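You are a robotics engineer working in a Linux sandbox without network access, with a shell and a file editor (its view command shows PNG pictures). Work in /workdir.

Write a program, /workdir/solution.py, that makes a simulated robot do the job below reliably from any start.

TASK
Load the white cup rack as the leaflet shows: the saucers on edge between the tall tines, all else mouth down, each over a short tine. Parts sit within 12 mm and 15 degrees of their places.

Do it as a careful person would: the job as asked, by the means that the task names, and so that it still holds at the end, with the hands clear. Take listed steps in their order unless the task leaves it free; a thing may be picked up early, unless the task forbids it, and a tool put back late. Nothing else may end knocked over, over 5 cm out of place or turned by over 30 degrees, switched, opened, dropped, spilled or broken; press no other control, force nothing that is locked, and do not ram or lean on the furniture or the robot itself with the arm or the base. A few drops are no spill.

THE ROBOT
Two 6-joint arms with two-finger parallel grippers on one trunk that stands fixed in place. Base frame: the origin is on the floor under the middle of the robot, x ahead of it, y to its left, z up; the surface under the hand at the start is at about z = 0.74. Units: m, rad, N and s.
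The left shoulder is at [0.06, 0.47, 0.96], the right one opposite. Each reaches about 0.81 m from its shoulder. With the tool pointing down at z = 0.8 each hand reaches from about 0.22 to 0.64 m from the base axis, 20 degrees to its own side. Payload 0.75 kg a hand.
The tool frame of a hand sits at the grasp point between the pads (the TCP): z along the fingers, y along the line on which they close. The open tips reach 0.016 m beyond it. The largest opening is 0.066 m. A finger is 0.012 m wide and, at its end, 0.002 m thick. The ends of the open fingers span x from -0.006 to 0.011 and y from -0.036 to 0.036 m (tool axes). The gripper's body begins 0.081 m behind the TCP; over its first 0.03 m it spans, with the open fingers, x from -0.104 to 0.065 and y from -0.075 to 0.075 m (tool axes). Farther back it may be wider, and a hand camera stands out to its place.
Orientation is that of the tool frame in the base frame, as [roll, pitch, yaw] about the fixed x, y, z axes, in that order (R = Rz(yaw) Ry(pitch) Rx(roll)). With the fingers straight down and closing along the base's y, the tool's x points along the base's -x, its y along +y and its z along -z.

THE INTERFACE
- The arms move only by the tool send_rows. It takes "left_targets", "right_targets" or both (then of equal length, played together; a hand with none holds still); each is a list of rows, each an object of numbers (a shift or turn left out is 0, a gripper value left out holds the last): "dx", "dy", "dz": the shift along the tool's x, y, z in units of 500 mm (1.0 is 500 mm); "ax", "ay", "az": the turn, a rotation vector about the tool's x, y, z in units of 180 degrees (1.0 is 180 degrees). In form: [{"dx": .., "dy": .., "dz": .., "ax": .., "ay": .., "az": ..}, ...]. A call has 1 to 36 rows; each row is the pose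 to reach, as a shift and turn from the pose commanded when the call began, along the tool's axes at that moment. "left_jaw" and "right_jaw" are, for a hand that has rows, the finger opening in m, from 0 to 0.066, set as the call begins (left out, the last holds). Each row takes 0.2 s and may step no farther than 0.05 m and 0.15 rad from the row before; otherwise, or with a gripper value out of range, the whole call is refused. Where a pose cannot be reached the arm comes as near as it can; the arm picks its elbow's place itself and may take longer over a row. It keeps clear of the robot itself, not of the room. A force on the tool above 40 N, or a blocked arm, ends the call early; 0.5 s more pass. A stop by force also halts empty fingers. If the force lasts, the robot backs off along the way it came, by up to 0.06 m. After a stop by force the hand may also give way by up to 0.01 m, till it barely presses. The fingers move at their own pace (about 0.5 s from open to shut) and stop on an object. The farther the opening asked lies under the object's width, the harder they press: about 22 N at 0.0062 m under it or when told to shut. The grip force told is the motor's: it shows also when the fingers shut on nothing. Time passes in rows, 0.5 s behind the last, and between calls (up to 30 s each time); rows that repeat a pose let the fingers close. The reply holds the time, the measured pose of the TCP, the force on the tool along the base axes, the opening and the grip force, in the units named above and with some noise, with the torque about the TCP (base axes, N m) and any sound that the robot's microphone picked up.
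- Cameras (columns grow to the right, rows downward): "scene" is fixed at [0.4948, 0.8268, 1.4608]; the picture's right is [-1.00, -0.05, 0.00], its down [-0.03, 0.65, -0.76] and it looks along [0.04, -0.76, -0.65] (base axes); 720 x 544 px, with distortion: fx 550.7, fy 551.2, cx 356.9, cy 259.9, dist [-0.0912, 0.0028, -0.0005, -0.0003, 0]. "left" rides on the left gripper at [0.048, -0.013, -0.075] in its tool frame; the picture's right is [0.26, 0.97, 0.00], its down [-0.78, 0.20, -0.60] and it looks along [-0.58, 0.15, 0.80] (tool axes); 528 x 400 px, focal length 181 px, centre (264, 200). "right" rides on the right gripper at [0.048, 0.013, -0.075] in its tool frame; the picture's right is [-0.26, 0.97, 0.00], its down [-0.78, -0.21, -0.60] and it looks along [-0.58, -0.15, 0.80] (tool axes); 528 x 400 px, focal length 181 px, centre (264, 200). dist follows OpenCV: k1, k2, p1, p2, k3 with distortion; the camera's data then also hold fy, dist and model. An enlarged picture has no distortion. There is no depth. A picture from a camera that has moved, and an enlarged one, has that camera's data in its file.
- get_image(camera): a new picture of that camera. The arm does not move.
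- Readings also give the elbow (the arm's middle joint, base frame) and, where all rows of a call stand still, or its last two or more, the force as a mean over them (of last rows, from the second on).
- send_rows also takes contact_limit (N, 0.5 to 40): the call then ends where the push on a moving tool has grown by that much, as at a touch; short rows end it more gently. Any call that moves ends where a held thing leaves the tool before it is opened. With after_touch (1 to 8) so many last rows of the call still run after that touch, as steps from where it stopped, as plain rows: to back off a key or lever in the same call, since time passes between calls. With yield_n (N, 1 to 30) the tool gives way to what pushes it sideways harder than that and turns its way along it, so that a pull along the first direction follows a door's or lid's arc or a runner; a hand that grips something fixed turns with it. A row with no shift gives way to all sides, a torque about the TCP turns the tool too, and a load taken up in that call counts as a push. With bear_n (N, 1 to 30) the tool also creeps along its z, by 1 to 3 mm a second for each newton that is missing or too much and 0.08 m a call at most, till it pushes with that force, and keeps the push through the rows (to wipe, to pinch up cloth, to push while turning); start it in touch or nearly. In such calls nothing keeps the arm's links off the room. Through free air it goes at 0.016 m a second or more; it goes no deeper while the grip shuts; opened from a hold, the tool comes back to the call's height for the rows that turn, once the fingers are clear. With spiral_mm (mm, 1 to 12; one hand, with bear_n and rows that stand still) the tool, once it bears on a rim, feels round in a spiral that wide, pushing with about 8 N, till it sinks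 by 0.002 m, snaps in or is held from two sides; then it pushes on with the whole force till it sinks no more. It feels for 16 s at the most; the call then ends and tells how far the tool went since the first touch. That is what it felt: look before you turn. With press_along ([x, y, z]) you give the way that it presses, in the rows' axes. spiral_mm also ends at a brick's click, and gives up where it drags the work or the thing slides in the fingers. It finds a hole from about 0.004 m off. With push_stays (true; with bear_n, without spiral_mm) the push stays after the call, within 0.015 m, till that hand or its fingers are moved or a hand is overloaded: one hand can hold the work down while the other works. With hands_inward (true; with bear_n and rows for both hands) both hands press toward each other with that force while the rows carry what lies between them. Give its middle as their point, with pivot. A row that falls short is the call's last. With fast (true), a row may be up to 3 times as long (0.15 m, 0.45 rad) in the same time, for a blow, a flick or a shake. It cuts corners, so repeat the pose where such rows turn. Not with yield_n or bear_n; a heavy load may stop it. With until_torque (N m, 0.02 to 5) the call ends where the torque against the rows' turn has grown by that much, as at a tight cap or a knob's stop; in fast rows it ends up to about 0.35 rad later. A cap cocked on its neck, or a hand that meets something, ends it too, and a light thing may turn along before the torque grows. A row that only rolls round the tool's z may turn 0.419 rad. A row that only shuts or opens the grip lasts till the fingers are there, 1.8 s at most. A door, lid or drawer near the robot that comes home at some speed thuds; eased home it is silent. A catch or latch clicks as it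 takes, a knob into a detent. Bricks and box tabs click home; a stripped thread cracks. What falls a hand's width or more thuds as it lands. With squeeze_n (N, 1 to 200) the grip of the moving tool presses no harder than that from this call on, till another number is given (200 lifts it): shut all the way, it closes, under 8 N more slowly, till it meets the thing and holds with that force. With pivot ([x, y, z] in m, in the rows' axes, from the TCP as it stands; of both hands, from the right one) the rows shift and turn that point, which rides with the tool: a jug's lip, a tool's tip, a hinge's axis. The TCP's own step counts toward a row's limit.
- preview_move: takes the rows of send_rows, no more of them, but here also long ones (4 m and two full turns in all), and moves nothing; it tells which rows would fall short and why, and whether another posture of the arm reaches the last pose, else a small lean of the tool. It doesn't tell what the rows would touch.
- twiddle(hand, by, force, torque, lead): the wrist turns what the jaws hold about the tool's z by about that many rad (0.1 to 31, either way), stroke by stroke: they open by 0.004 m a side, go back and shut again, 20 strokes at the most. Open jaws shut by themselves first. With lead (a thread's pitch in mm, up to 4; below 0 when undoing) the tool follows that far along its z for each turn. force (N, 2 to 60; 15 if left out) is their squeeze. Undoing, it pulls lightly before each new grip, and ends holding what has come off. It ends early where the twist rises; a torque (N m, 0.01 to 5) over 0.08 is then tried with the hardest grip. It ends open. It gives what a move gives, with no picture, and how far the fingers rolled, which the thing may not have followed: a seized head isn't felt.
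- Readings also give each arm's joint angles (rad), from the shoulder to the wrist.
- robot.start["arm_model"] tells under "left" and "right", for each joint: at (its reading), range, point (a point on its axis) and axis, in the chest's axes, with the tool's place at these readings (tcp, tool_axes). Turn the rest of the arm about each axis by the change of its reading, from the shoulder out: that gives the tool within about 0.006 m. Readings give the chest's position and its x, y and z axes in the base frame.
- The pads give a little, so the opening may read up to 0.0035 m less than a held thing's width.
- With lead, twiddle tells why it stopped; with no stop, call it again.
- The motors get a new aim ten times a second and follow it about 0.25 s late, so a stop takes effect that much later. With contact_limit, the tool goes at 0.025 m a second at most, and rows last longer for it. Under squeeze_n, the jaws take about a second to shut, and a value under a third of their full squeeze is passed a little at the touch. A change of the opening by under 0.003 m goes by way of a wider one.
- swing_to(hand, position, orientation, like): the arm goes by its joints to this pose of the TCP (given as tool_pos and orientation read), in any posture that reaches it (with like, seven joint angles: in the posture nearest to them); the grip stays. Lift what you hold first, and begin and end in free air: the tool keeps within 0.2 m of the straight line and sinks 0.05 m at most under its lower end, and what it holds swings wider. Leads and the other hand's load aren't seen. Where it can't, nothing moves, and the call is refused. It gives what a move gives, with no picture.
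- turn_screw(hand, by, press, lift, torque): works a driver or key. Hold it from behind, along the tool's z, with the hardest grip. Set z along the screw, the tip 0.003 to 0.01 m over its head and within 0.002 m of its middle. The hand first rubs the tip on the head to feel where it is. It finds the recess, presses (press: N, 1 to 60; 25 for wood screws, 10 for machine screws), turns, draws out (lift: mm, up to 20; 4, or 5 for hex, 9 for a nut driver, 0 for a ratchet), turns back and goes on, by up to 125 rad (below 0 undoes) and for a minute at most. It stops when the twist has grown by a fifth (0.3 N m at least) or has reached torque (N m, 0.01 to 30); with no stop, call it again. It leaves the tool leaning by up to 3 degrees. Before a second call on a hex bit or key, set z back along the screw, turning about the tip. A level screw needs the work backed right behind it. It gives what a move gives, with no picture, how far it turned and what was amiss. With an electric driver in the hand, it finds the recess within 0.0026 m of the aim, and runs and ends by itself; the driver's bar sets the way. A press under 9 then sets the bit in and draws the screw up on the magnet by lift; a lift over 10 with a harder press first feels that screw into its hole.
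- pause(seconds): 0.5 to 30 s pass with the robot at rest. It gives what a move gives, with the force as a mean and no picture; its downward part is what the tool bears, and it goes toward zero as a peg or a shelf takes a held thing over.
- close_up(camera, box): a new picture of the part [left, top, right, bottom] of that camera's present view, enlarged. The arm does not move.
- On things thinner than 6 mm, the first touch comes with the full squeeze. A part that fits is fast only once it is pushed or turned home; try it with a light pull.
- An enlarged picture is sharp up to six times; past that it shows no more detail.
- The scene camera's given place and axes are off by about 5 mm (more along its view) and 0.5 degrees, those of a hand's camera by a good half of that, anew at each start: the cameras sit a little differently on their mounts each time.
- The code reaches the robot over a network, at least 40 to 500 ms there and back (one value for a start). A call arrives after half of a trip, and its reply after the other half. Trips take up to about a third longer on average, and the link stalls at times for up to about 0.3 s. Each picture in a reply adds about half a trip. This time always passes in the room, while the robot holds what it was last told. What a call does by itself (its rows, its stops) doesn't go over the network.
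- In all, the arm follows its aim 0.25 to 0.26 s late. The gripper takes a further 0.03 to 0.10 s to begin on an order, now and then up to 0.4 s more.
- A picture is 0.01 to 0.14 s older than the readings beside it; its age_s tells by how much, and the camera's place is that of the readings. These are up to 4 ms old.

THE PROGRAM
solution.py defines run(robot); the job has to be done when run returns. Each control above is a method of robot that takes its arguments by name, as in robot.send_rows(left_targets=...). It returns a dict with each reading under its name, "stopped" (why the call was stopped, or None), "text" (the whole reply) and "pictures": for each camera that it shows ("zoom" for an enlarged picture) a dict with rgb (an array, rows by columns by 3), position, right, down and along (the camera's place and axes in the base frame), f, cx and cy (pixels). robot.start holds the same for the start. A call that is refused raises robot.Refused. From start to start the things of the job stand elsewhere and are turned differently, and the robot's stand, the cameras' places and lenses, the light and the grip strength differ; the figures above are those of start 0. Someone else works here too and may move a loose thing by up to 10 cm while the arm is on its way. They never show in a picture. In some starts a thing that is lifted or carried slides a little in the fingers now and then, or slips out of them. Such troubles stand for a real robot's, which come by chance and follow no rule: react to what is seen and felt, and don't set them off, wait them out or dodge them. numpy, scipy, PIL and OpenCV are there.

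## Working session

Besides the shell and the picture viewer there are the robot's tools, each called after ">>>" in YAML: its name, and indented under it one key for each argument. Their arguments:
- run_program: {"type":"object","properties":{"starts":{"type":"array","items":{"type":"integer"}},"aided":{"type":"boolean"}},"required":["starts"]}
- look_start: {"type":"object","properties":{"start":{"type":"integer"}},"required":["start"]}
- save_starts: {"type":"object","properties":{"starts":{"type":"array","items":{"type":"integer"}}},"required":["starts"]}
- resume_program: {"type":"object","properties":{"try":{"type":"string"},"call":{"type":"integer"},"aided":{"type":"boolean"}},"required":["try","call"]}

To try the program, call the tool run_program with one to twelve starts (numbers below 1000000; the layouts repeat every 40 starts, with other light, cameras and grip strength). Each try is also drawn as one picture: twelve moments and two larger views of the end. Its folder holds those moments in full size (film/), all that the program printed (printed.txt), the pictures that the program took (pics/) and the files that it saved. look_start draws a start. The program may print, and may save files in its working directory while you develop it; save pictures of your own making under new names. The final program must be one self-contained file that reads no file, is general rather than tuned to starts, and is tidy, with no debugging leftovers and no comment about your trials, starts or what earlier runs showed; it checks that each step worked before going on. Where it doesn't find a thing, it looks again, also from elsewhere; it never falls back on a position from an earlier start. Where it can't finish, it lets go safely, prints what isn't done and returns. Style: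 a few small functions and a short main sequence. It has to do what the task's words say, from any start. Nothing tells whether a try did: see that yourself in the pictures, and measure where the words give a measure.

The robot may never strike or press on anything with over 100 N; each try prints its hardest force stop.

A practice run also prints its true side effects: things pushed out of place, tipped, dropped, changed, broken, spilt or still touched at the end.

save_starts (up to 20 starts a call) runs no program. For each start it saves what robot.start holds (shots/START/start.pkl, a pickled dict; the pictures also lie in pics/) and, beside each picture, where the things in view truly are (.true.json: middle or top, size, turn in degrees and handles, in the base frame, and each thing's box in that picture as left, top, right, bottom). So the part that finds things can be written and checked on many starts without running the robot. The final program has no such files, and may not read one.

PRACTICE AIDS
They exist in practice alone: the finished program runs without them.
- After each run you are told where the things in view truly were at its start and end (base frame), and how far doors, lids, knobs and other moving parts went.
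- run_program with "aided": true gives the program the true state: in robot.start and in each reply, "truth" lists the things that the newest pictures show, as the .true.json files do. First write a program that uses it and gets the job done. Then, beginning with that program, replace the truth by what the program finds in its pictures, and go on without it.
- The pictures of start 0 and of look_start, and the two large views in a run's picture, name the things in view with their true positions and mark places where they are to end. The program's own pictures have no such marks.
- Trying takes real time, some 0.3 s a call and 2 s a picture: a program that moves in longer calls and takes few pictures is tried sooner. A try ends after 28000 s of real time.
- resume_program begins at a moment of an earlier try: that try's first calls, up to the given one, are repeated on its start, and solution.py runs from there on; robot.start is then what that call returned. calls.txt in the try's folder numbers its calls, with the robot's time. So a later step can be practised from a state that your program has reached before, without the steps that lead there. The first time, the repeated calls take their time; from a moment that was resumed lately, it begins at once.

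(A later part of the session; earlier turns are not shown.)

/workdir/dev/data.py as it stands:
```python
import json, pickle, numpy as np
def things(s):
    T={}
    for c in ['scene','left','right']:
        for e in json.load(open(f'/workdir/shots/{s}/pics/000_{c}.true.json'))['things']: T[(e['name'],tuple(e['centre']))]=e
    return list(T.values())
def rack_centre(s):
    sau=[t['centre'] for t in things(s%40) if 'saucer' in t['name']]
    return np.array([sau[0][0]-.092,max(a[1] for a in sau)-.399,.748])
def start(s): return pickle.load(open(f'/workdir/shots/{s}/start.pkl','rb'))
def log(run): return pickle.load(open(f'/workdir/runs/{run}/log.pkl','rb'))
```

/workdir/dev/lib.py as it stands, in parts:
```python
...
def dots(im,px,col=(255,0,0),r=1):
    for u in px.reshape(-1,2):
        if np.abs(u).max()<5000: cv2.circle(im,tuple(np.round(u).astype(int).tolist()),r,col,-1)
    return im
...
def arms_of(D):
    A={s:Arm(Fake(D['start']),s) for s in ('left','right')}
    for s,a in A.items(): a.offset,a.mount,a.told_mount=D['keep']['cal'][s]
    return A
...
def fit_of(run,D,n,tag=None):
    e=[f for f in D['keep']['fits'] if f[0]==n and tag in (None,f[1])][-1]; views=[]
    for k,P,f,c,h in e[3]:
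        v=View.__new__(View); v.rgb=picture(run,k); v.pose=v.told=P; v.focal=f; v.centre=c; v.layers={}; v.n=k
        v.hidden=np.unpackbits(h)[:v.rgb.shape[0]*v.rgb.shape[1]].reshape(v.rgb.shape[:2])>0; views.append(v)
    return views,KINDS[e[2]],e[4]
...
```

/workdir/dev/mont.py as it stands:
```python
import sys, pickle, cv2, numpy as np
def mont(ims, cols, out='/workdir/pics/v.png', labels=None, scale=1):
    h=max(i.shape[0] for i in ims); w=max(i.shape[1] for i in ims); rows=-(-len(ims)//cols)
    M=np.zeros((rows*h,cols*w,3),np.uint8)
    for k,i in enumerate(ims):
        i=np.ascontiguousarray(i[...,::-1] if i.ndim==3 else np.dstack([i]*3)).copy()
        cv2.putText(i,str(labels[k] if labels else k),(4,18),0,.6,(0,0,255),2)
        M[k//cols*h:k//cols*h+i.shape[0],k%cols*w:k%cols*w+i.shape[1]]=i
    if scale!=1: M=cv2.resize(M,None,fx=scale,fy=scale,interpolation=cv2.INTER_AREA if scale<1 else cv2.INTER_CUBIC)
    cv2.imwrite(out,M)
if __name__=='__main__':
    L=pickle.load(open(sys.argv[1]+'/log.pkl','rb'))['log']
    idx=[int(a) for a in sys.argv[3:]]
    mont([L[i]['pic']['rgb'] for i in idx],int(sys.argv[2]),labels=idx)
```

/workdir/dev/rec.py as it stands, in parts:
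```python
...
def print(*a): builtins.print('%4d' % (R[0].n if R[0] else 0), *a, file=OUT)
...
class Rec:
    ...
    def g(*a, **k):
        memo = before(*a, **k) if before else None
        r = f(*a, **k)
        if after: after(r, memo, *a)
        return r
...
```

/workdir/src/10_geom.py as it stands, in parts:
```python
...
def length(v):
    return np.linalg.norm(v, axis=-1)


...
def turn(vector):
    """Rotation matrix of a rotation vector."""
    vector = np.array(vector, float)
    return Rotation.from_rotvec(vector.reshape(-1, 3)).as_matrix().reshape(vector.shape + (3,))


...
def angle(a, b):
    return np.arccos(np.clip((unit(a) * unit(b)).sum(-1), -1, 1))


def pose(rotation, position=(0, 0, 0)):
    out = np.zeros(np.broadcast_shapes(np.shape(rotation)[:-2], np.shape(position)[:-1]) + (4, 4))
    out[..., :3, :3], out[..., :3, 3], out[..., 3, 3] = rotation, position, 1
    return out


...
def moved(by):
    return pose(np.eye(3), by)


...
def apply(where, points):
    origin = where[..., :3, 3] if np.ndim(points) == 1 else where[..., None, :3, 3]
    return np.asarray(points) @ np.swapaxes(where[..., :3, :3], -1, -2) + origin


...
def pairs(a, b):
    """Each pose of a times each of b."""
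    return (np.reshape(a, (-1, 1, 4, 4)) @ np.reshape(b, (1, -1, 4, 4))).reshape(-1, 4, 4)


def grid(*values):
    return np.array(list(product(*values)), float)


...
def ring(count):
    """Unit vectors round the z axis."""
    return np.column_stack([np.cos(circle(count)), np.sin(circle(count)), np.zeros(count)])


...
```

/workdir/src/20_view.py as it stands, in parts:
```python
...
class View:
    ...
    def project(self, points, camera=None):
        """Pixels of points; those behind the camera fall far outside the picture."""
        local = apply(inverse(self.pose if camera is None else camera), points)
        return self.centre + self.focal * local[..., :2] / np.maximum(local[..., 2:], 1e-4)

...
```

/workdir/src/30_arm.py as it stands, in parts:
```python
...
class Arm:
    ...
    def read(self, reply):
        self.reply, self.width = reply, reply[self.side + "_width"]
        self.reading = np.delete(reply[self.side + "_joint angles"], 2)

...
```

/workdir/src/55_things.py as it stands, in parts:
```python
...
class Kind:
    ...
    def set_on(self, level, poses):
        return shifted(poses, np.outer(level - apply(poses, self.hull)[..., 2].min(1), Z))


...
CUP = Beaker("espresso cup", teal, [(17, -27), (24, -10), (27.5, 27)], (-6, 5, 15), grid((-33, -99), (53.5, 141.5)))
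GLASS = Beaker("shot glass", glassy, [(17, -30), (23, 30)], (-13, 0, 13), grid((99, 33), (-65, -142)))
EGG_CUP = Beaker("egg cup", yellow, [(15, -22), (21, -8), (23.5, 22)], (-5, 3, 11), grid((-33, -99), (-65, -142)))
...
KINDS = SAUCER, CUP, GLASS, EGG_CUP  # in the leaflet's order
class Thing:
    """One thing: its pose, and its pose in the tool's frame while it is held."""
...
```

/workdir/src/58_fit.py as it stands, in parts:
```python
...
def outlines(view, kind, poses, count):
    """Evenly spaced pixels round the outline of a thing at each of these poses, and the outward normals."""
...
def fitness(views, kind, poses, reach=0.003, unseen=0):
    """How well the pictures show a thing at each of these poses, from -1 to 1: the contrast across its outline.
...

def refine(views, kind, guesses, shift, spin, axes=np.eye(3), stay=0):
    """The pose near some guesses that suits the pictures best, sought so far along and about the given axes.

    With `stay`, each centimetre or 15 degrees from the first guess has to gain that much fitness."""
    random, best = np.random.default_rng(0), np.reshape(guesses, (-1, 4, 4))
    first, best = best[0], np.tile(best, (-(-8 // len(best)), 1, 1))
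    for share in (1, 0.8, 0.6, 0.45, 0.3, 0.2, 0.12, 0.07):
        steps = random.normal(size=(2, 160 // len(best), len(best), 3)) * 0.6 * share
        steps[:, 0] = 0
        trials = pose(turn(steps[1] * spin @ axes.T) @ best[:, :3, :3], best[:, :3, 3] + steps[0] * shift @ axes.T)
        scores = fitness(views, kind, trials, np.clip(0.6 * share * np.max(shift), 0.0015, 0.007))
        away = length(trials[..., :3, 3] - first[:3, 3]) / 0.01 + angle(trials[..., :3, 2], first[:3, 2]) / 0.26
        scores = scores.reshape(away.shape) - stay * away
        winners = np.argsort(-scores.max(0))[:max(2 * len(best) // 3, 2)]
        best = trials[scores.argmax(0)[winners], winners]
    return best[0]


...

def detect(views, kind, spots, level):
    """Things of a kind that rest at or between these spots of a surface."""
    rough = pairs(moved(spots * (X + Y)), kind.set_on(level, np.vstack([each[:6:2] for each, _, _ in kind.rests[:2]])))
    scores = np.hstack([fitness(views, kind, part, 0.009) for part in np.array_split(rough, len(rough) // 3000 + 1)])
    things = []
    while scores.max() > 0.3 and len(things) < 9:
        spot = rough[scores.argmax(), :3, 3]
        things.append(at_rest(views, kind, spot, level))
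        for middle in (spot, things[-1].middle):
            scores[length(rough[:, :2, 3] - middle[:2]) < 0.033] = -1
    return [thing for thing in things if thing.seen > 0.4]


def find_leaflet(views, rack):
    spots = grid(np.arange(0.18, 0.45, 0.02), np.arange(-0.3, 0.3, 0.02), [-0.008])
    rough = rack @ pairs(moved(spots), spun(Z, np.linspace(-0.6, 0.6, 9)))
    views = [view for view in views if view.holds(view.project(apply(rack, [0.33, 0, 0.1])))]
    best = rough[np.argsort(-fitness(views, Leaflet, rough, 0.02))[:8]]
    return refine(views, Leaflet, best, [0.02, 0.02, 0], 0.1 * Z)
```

View /workdir/pics/v.png

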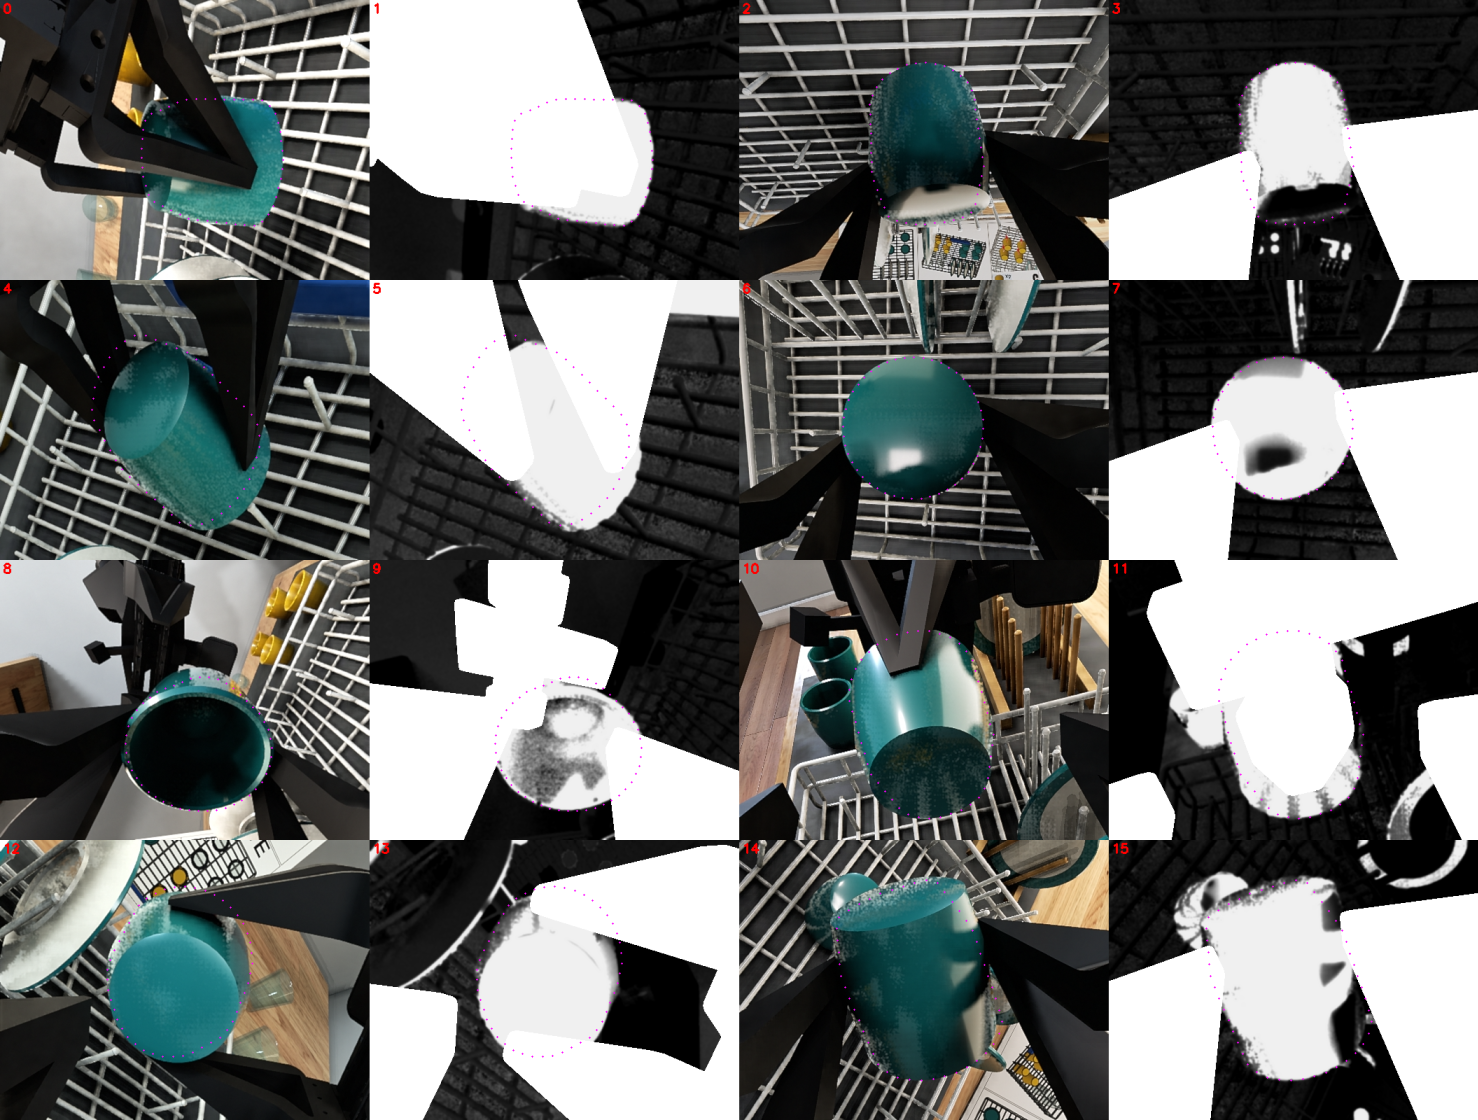

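```bash
cd /workdir; for d in runs/012_* runs/013_* runs/014_*; do echo $d $(stat -c '%y' $d/solution.py | cut -c12-19) $(stat -c '%y' $d/log.pkl | cut -c12-19) $(stat -c '%y' $d/film.png | cut -c12-19) $(tail -1 $d/calls.txt); done; nproc; ps aux --sort=-%cpu | head -5 | cut -c1-150
```

```text
runs/012_start0 19:44:52 19:48:59 00:00:00 98 241.4 s send_rows
runs/012_start13 19:44:52 19:50:00 00:00:00 105 276.4 s send_rows
runs/012_start2 19:44:52 19:49:46 00:00:00 88 244.9 s send_rows
runs/012_start21 19:45:13 19:46:23 00:00:00 41 116.4 s get_image
runs/012_start24 19:45:41 19:50:12 00:00:00 104 247.1 s send_rows
runs/012_start26 19:45:10 19:50:22 00:00:00 109 314.9 s send_rows
runs/012_start27 19:45:14 19:50:04 00:00:00 104 296.3 s send_rows
runs/012_start31 19:45:38 19:50:11 00:00:00 105 264.0 s send_rows
runs/012_start32 19:44:52 19:49:18 00:00:00 86 239.9 s send_rows
runs/012_start38 19:45:37 19:50:06 00:00:00 90 259.9 s send_rows
runs/012_start5 19:45:41 19:50:18 00:00:00 104 265.9 s send_rows
runs/012_start9 19:45:13 19:49:45 00:00:00 89 235.5 s send_rows
runs/013_start1 20:44:17 20:51:42 00:00:00 192 418.7 s close_up
runs/013_start11 20:44:18 21:05:59 00:00:00 528 1005.5 s send_rows
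runs/014_start1 21:09:33 21:12:26 00:00:00 199 183.3 s send_rows
runs/014_start11 21:09:35 21:12:25 00:00:00 199 176.5 s send_rows
2
USER       PID %CPU %MEM    VSZ   RSS TTY      STAT START   TIME COMMAND
agent     4228  100  0.1   7112  4212 ?        R    21:14   0:00 ps aux --sort=-%cpu
agent     4064  7.0  0.0   5796  3140 ?        S    21:14   0:00 bash /dev/fd/3
root         1  0.2  0.2  62268 11432 ?        S<Ll 18:38   0:27 /process_api --firecracker-init --addr 0.0.0.0:2024 --max-ws-buffer-size 32768 --bloc
```

```bash
cd /workdir; cp -r src /workdir/dev/src_v1; python3 - <<'EOF'
p='src/58_fit.py'; s=open(p).read()
a=s.index('def refine'); b=s.index('def detect')
s=s[:a]+'''def refine(views, kind, guess, shift, spin, axes=np.eye(3), stay=0, sizes=(0.6,)):
    """The pose near a guess that suits the pictures best, sought so far along and about the given axes.

    Clouds of trial poses, one of each size, move and shrink toward their best members. With `stay`, each centimetre or
    15 degrees from the guess has to gain that much fitness."""
    def poses(steps):
        return pose(turn(steps[:, 3:] * spin @ axes.T) @ guess[:3, :3], guess[:3, 3] + steps[:, :3] * shift @ axes.T)

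    def scores(trials, reach):
        away = length(trials[:, :3, 3] - guess[:3, 3]) / 0.01 + angle(trials[:, :3, 2], guess[:3, 2]) / 0.26
        return fitness(views, kind, trials, reach) - stay * away

    random, ends = np.random.default_rng(0), []
    for size in sizes:
        middle, spread = np.zeros(6), size ** 2 * np.eye(6)
        for reach in np.geomspace(np.clip(size * np.max(shift), 0.002, 0.012), 0.0005, 11).clip(0.0015):
            steps = random.multivariate_normal(np.zeros(6), spread, 80)
            best = steps[np.argsort(-scores(poses(middle + steps), reach))[:12]]
            middle, spread = middle + best.mean(0), 0.3 * spread + 0.7 * best.T @ best / len(best)
        ends.append(middle)
    ends = poses(np.array(ends))
    return ends[scores(ends, 0.002).argmax()]


def at_rest(views, kind, spot, level):
    """The thing that stands or lies at a spot, in the way that suits the pictures best."""
    near, poses = moved(spot * (X + Y) + grid(*[np.linspace(-1, 1, 5) * kind.step] * 2, [0])), []
    for guesses, spin, _ in kind.rests:
        rough = pairs(near, kind.set_on(level, guesses))
        best = rough[fitness(views, kind, rough, 0.006).argmax()]
        poses.append(refine(views, kind, best, [0.007, 0.007, 0.004], spin))
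    seen = fitness(views, kind, poses)
    best = np.argmax(seen + [likely for _, _, likely in kind.rests])
    return Thing(kind, poses[best], seen[best])


'''+s[b:]
s=s.replace('''    best = rough[np.argsort(-fitness(views, Leaflet, rough, 0.02))[:8]]
    return refine(views, Leaflet, best, [0.02, 0.02, 0], 0.1 * Z)''','''    return refine(views, Leaflet, rough[fitness(views, Leaflet, rough, 0.02).argmax()], [0.02, 0.02, 0], 0.1 * Z)''')
open(p,'w').write(s)
EOF
cd dev; cat > t36.py <<'EOF'
exec(open('/workdir/dev/lib.py').read())
import time
def truth_at(D,n,kind,p):
    c=[t for t in D['log'][n-1][2]['truth'] if t['name'].endswith(kind.name)]
    t=min(c,key=lambda t:length(apply(D['keep']['fix'],t['centre'])-p)); return apply(D['keep']['fix'],t['centre']),t['tilt']
def holder(D,n,p):
    A=arms_of(D)
    k=n-1
    while 'left_joint angles' not in D['log'][k][2]: k-=1
    for a in A.values(): a.read(D['log'][k][2])
    return min(A.values(),key=lambda a:(a.width>.06,length(a.pose[:3,3]-p)))
if __name__=='__main__':
  E=[]
  for run in sys.argv[1:]:
    D=data.log(run)
    for f in D['keep']['fits']:
        if f[1]!='check': continue
        views,kind,(g,r)=fit_of(run,D,f[0],'check'); p,tilt=truth_at(D,f[0],kind,g[:3,3]); T=holder(D,f[0],p).pose
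        t=time.process_time(); q=refine(views,kind,g,[.012,.003,.012],[.05,.3,.05],T[:3,:3],stay=.03,sizes=(.25,.6,1)); t=time.process_time()-t
        e=[np.r_[(p-P[:3,3])@T[:3,:3]*1000,tilt-np.degrees(angle(P[:3,2],Z))].round(1) for P in (g,r,q)]; E.append(e)
        print(run,f[0],kind.name[-5:],*e,fitness(views,kind,[g,r,q],.002).round(2),'%.1fs'%t)
  print(np.sqrt((np.array(E)**2).mean(0)))
EOF
export OMP_NUM_THREADS=1 OPENBLAS_NUM_THREADS=1; python3 t36.py 013_start1 013_start11
```

```text
013_start1 80 aucer [-2.7 -0.7  0.5 -1.1] [-1.6 -1.2 -1.1 -0.2] [-1.6 -0.8 -1.  -0.5] [0.49 0.61 0.61] 0.5s
013_start1 122 aucer [-2.6  0.2 -1.1 -0.8] [-1.6  0.3 -1.  -0.1] [-1.5  0.3 -1.1 -1. ] [0.59 0.63 0.63] 0.5s
013_start1 165 o cup [-2.5 -1.4  1.4  0.2] [ 1.4 -2.1 -2.3  0.3] [ 1.4 -2.3 -2.4  1.7] [0.34 0.56 0.57] 0.5s
013_start1 183 o cup [-0.5  1.3 -1.2 -8.7] [-11.3  -1.1  -7.2  14.1] [-0.8  0.9 -1.8 -1.4] [0.43 0.47 0.61] 0.5s
013_start1 192 o cup [ -6.2  -4.   -5.8 -33.7] [-1.5 -1.7 -0.  -6.4] [-0.5 -2.6 -2.8 -1.2] [0.17 0.57 0.61] 0.5s
013_start11 84 aucer [-0.6 -0.8  2.3 -0.1] [-0.5 -1.  -1.1  1.2] [-0.9 -0.6 -0.5 -0.1] [0.5  0.62 0.62] 0.6s
013_start11 119 aucer [-0.1 -2.1  0.2 -0.8] [ 0.4 -2.6 -1.3 -0.5] [-0.2 -2.1 -1.6 -0.2] [0.56 0.65 0.64] 0.6s
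013_start11 137 aucer [ 1.2 -2.1 -2.1 -0.4] [ 0.6 -1.6 -1.6  1.3] [ 0.5 -2.6 -1.4 -0.2] [0.62 0.64 0.64] 0.5s
013_start11 183 o cup [-0.1  0.3  2.6  0.4] [ 0.7 -1.3 -0.6  1.1] [ 0.5 -2.3 -0.   5.3] [0.43 0.52 0.55] 0.4s
013_start11 202 o cup [ 1.3  1.5  3.2 -2.6] [-2.3 -1.4  6.4  0.4] [-2.8 -1.2  6.2  0.8] [0.48 0.55 0.56] 0.5s
013_start11 238 o cup [-0.4 -0.8  2.1  0.7] [ 0.2 -1.3  0.5  3. ] [ 0.1 -0.7  0.5  2.7] [0.5  0.51 0.52] 0.4s
013_start11 254 o cup [-0.7 -1.2  1.   1. ] [3.  0.6 0.7 1.8] [ 2.5 -0.3  0.8  3.8] [0.43 0.52 0.54] 0.5s
013_start11 270 o cup [-1.6  1.3 -3.2 -2.3] [-0.3 -0.7 -0.3 -2.1] [ 0.1 -0.9 -0.2 -2.2] [0.28 0.6  0.6 ] 0.5s
013_start11 315 glass [ 4.   0.9  0.7 -0.8] [ 0.8 -2.  -1.   0.1] [ 1.1 -1.6 -1.2 -0.1] [0.23 0.66 0.66] 0.7s
013_start11 344 glass [-0.1  2.3  2.1 -0.7] [ 1.   1.1 -0.1 -0.9] [ 1.   0.3  0.1 -2.2] [0.47 0.62 0.64] 0.8s
013_start11 361 glass [-0.1 -0.3 -1.  -1.6] [-0.  -0.6 -0.4  0.1] [-0.1 -0.4 -0.5  0.5] [0.58 0.6  0.6 ] 0.9s
013_start11 379 glass [-2.  -0.3 -1.4 -0.6] [-0.4  0.3 -0.4  1.3] [ 0.1  0.3 -1.  -0.2] [0.51 0.68 0.68] 0.8s
013_start11 419 g cup [0.3 2.9 1.7 0.4] [-0.5  0.8  0.6  0.4] [-0.2  1.4  0.5 -0.6] [0.47 0.53 0.55] 0.5s
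013_start11 437 g cup [-0.6  0.3 -1.4 -1.6] [-1.5 -1.7 -3.2  1.8] [-1.8 -2.2 -3.2 -0.7] [0.52 0.66 0.65] 0.5s
013_start11 496 g cup [-0.3  2.8  2.1  0.3] [-0.5  1.   0.4  0.2] [-0.3  1.4  0.9  2.7] [0.52 0.57 0.59] 0.4s
013_start11 514 g cup [ 1.2 -1.2 -0.8 -3. ] [-1.5 -1.3  0.1 -1. ] [-1.3 -1.2  0.2 -0.1] [0.5  0.72 0.72] 0.4s
[[2.0437 1.6876 2.1674 7.6955]
 [2.7559 1.3528 2.381  3.5742]
 [1.2034 1.4855 1.9177 1.9051]]
```

```bash
cd /workdir/dev; cat > t37.py <<'EOF'
exec(open('/workdir/dev/t36.py').read().split("if __name__")[0])
ims=[]
for run,n,vi in (('013_start11',254,1),('013_start11',270,0),('013_start1',192,0),('013_start11',437,0),('013_start11',514,0),('013_start11',419,0),('013_start11',379,0),('013_start11',361,1),('013_start11',315,0)):
    D=data.log(run); views,kind,(g,r)=fit_of(run,D,n,'check'); v=views[vi]
    q=refine([v],kind,refine(views,kind,g,.008,.2,sizes=(.25,.6,1)),.002,.03)
    px,_=outlines(v,kind,q[None],96); c=px[0].mean(0); h=np.ptp(px[0],axis=0).max()*.62; k=240/h
    im=cv2.warpAffine(v.rgb,np.array([[k,0,240-k*c[0]],[0,k,240-k*c[1]]]),(480,480),flags=cv2.INTER_CUBIC)
    im=(255*(im/255.)**.7).astype(np.uint8)
    dots(im,(v.project(apply(q,kind.hull))-c)*k+240,(255,0,255),1); ims.append(im)
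mont(ims,3)
EOF
export OMP_NUM_THREADS=1 OPENBLAS_NUM_THREADS=1; python3 t37.py
```

```text
(no output)
```

View /workdir/pics/v.png

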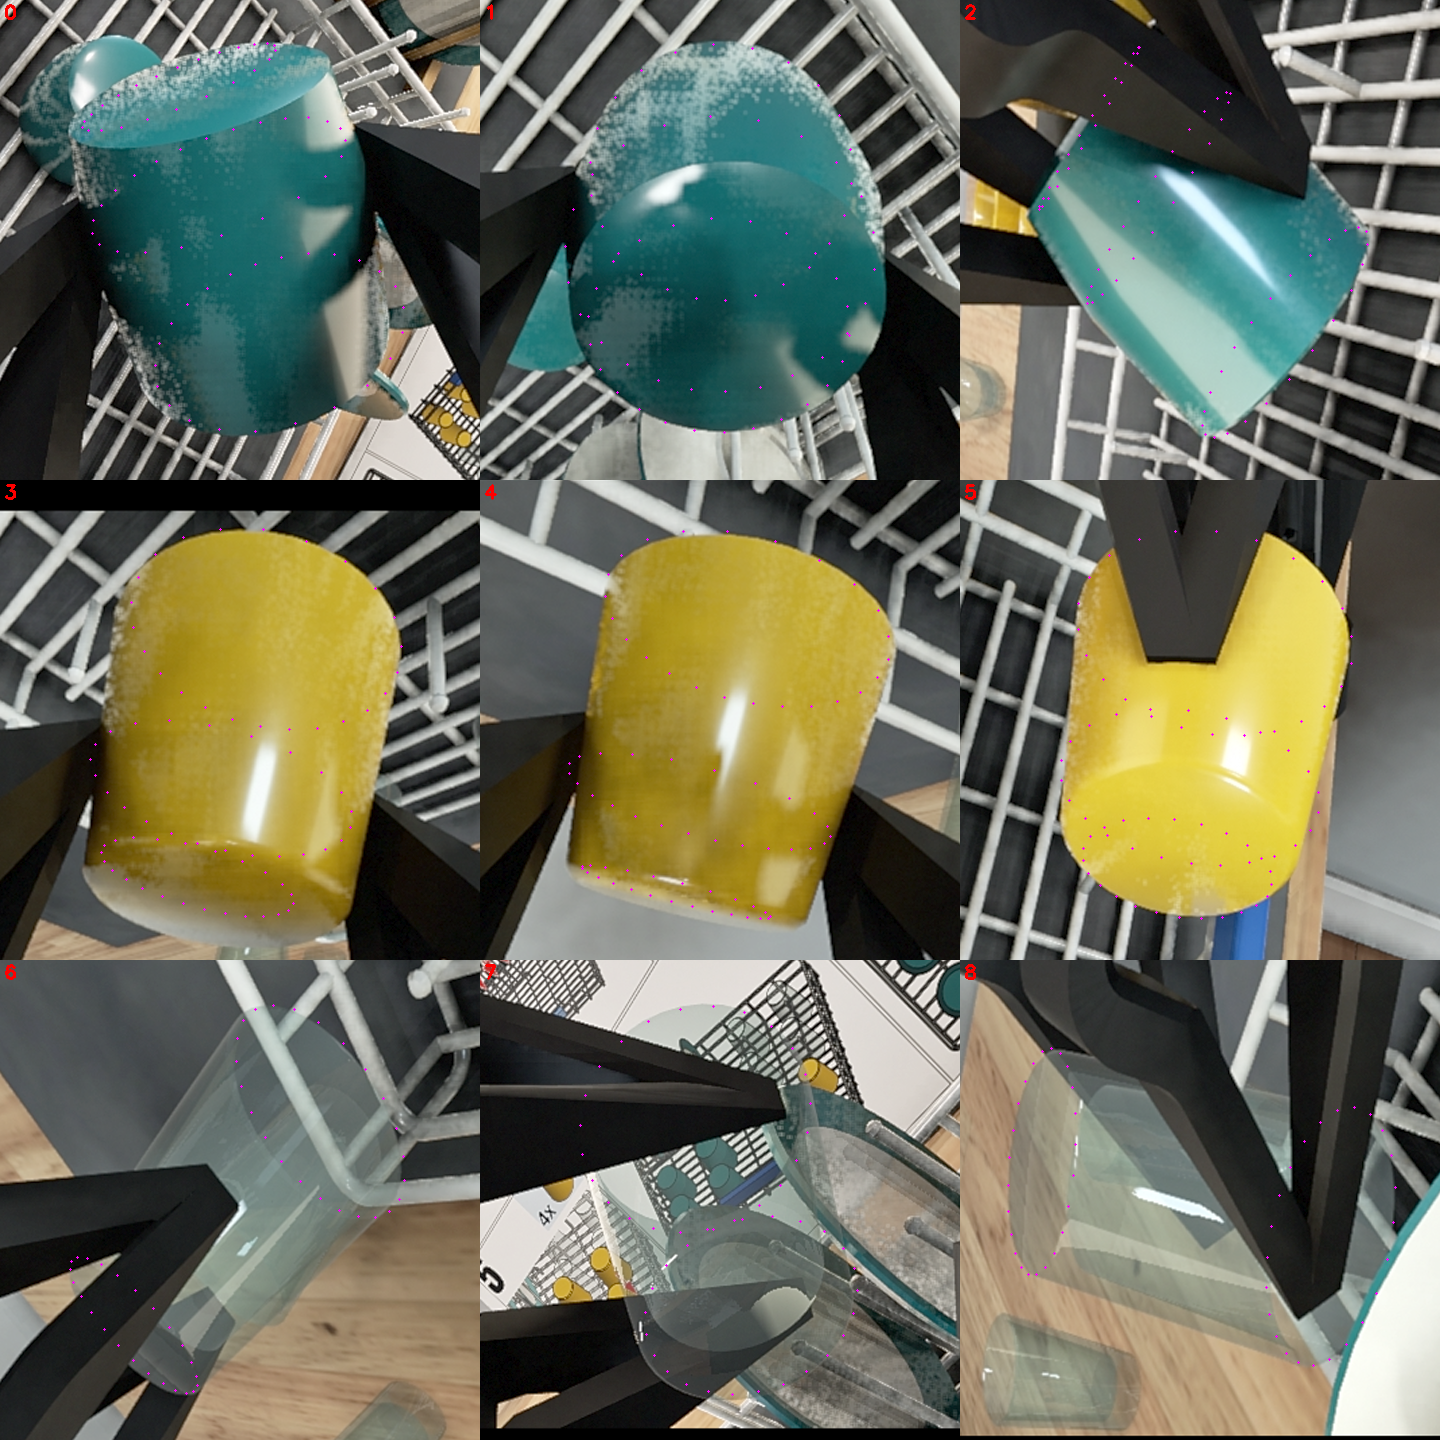

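```bash
cd /workdir/dev; cat > t38.py <<'EOF'
exec(open('/workdir/dev/t36.py').read().split("if __name__")[0])
from scipy.optimize import minimize
def setp(kind,prof): kind.hull=np.vstack([ring(24)*r/1000+Z*h/1000 for r,h in prof])
for kind,mk,x in ((CUP,lambda x:[(x[0],-27),(x[1],-9),(x[2],9),(x[3],27)],[21,24.5,26.5,27.5]),(EGG_CUP,lambda x:[(x[0],-22),(x[1],0),(x[2],22)],[18.5,21,23.5]),(GLASS,lambda x:[(x[0],-30),(x[1],30)],[17,23])):
    S=[]
    for run in ('013_start1','013_start11'):
        D=data.log(run)
        for f in D['keep']['fits']:
            if f[1]!='scan' and KINDS[f[2]] is kind:
                views,_,(g,r)=fit_of(run,D,f[0],f[1]); p,tilt=truth_at(D,f[0],kind,g[:3,3]); S.append([views,pose(g[:3,:3],p),None])
    for it in range(2):
        setp(kind,mk(x))
        for s in S: s[2]=refine(s[0],kind,s[1],.003,.2,stay=.03)
        def cost(x): setp(kind,mk(x)); return -np.mean([fitness(s[0],kind,s[2],.001)[0] for s in S])
        r=minimize(cost,x,method='Nelder-Mead',options=dict(maxfev=80,initial_simplex=np.vstack([x,x+np.eye(len(x))*.7]))); x=r.x
        print(kind.name,len(S),x.round(1),-r.fun,np.sqrt(np.mean([(s[2][:3,3]-s[1][:3,3])**2 for s in S],0))*1000)
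EOF
export OMP_NUM_THREADS=1 OPENBLAS_NUM_THREADS=1; python3 t38.py
```

```text
espresso cup 13 [21.1 24.3 26.3 27.4] 0.5689378236203637 [1.2336 1.168  1.5608]
espresso cup 13 [21.1 23.8 26.3 27.4] 0.5646154108926467 [1.2262 1.1316 1.415 ]
egg cup 9 [18.3 21.1 23.3] 0.6678589432351453 [1.1758 0.9682 1.7446]
egg cup 9 [18.3 21.1 23.1] 0.6685878874001614 [1.0928 0.7576 1.9661]
shot glass 8 [16.8 23.1] 0.5888990634527089 [0.4492 0.5363 0.8049]
shot glass 8 [16.7 23.1] 0.5880764283568611 [0.5551 0.5233 0.727 ]
```

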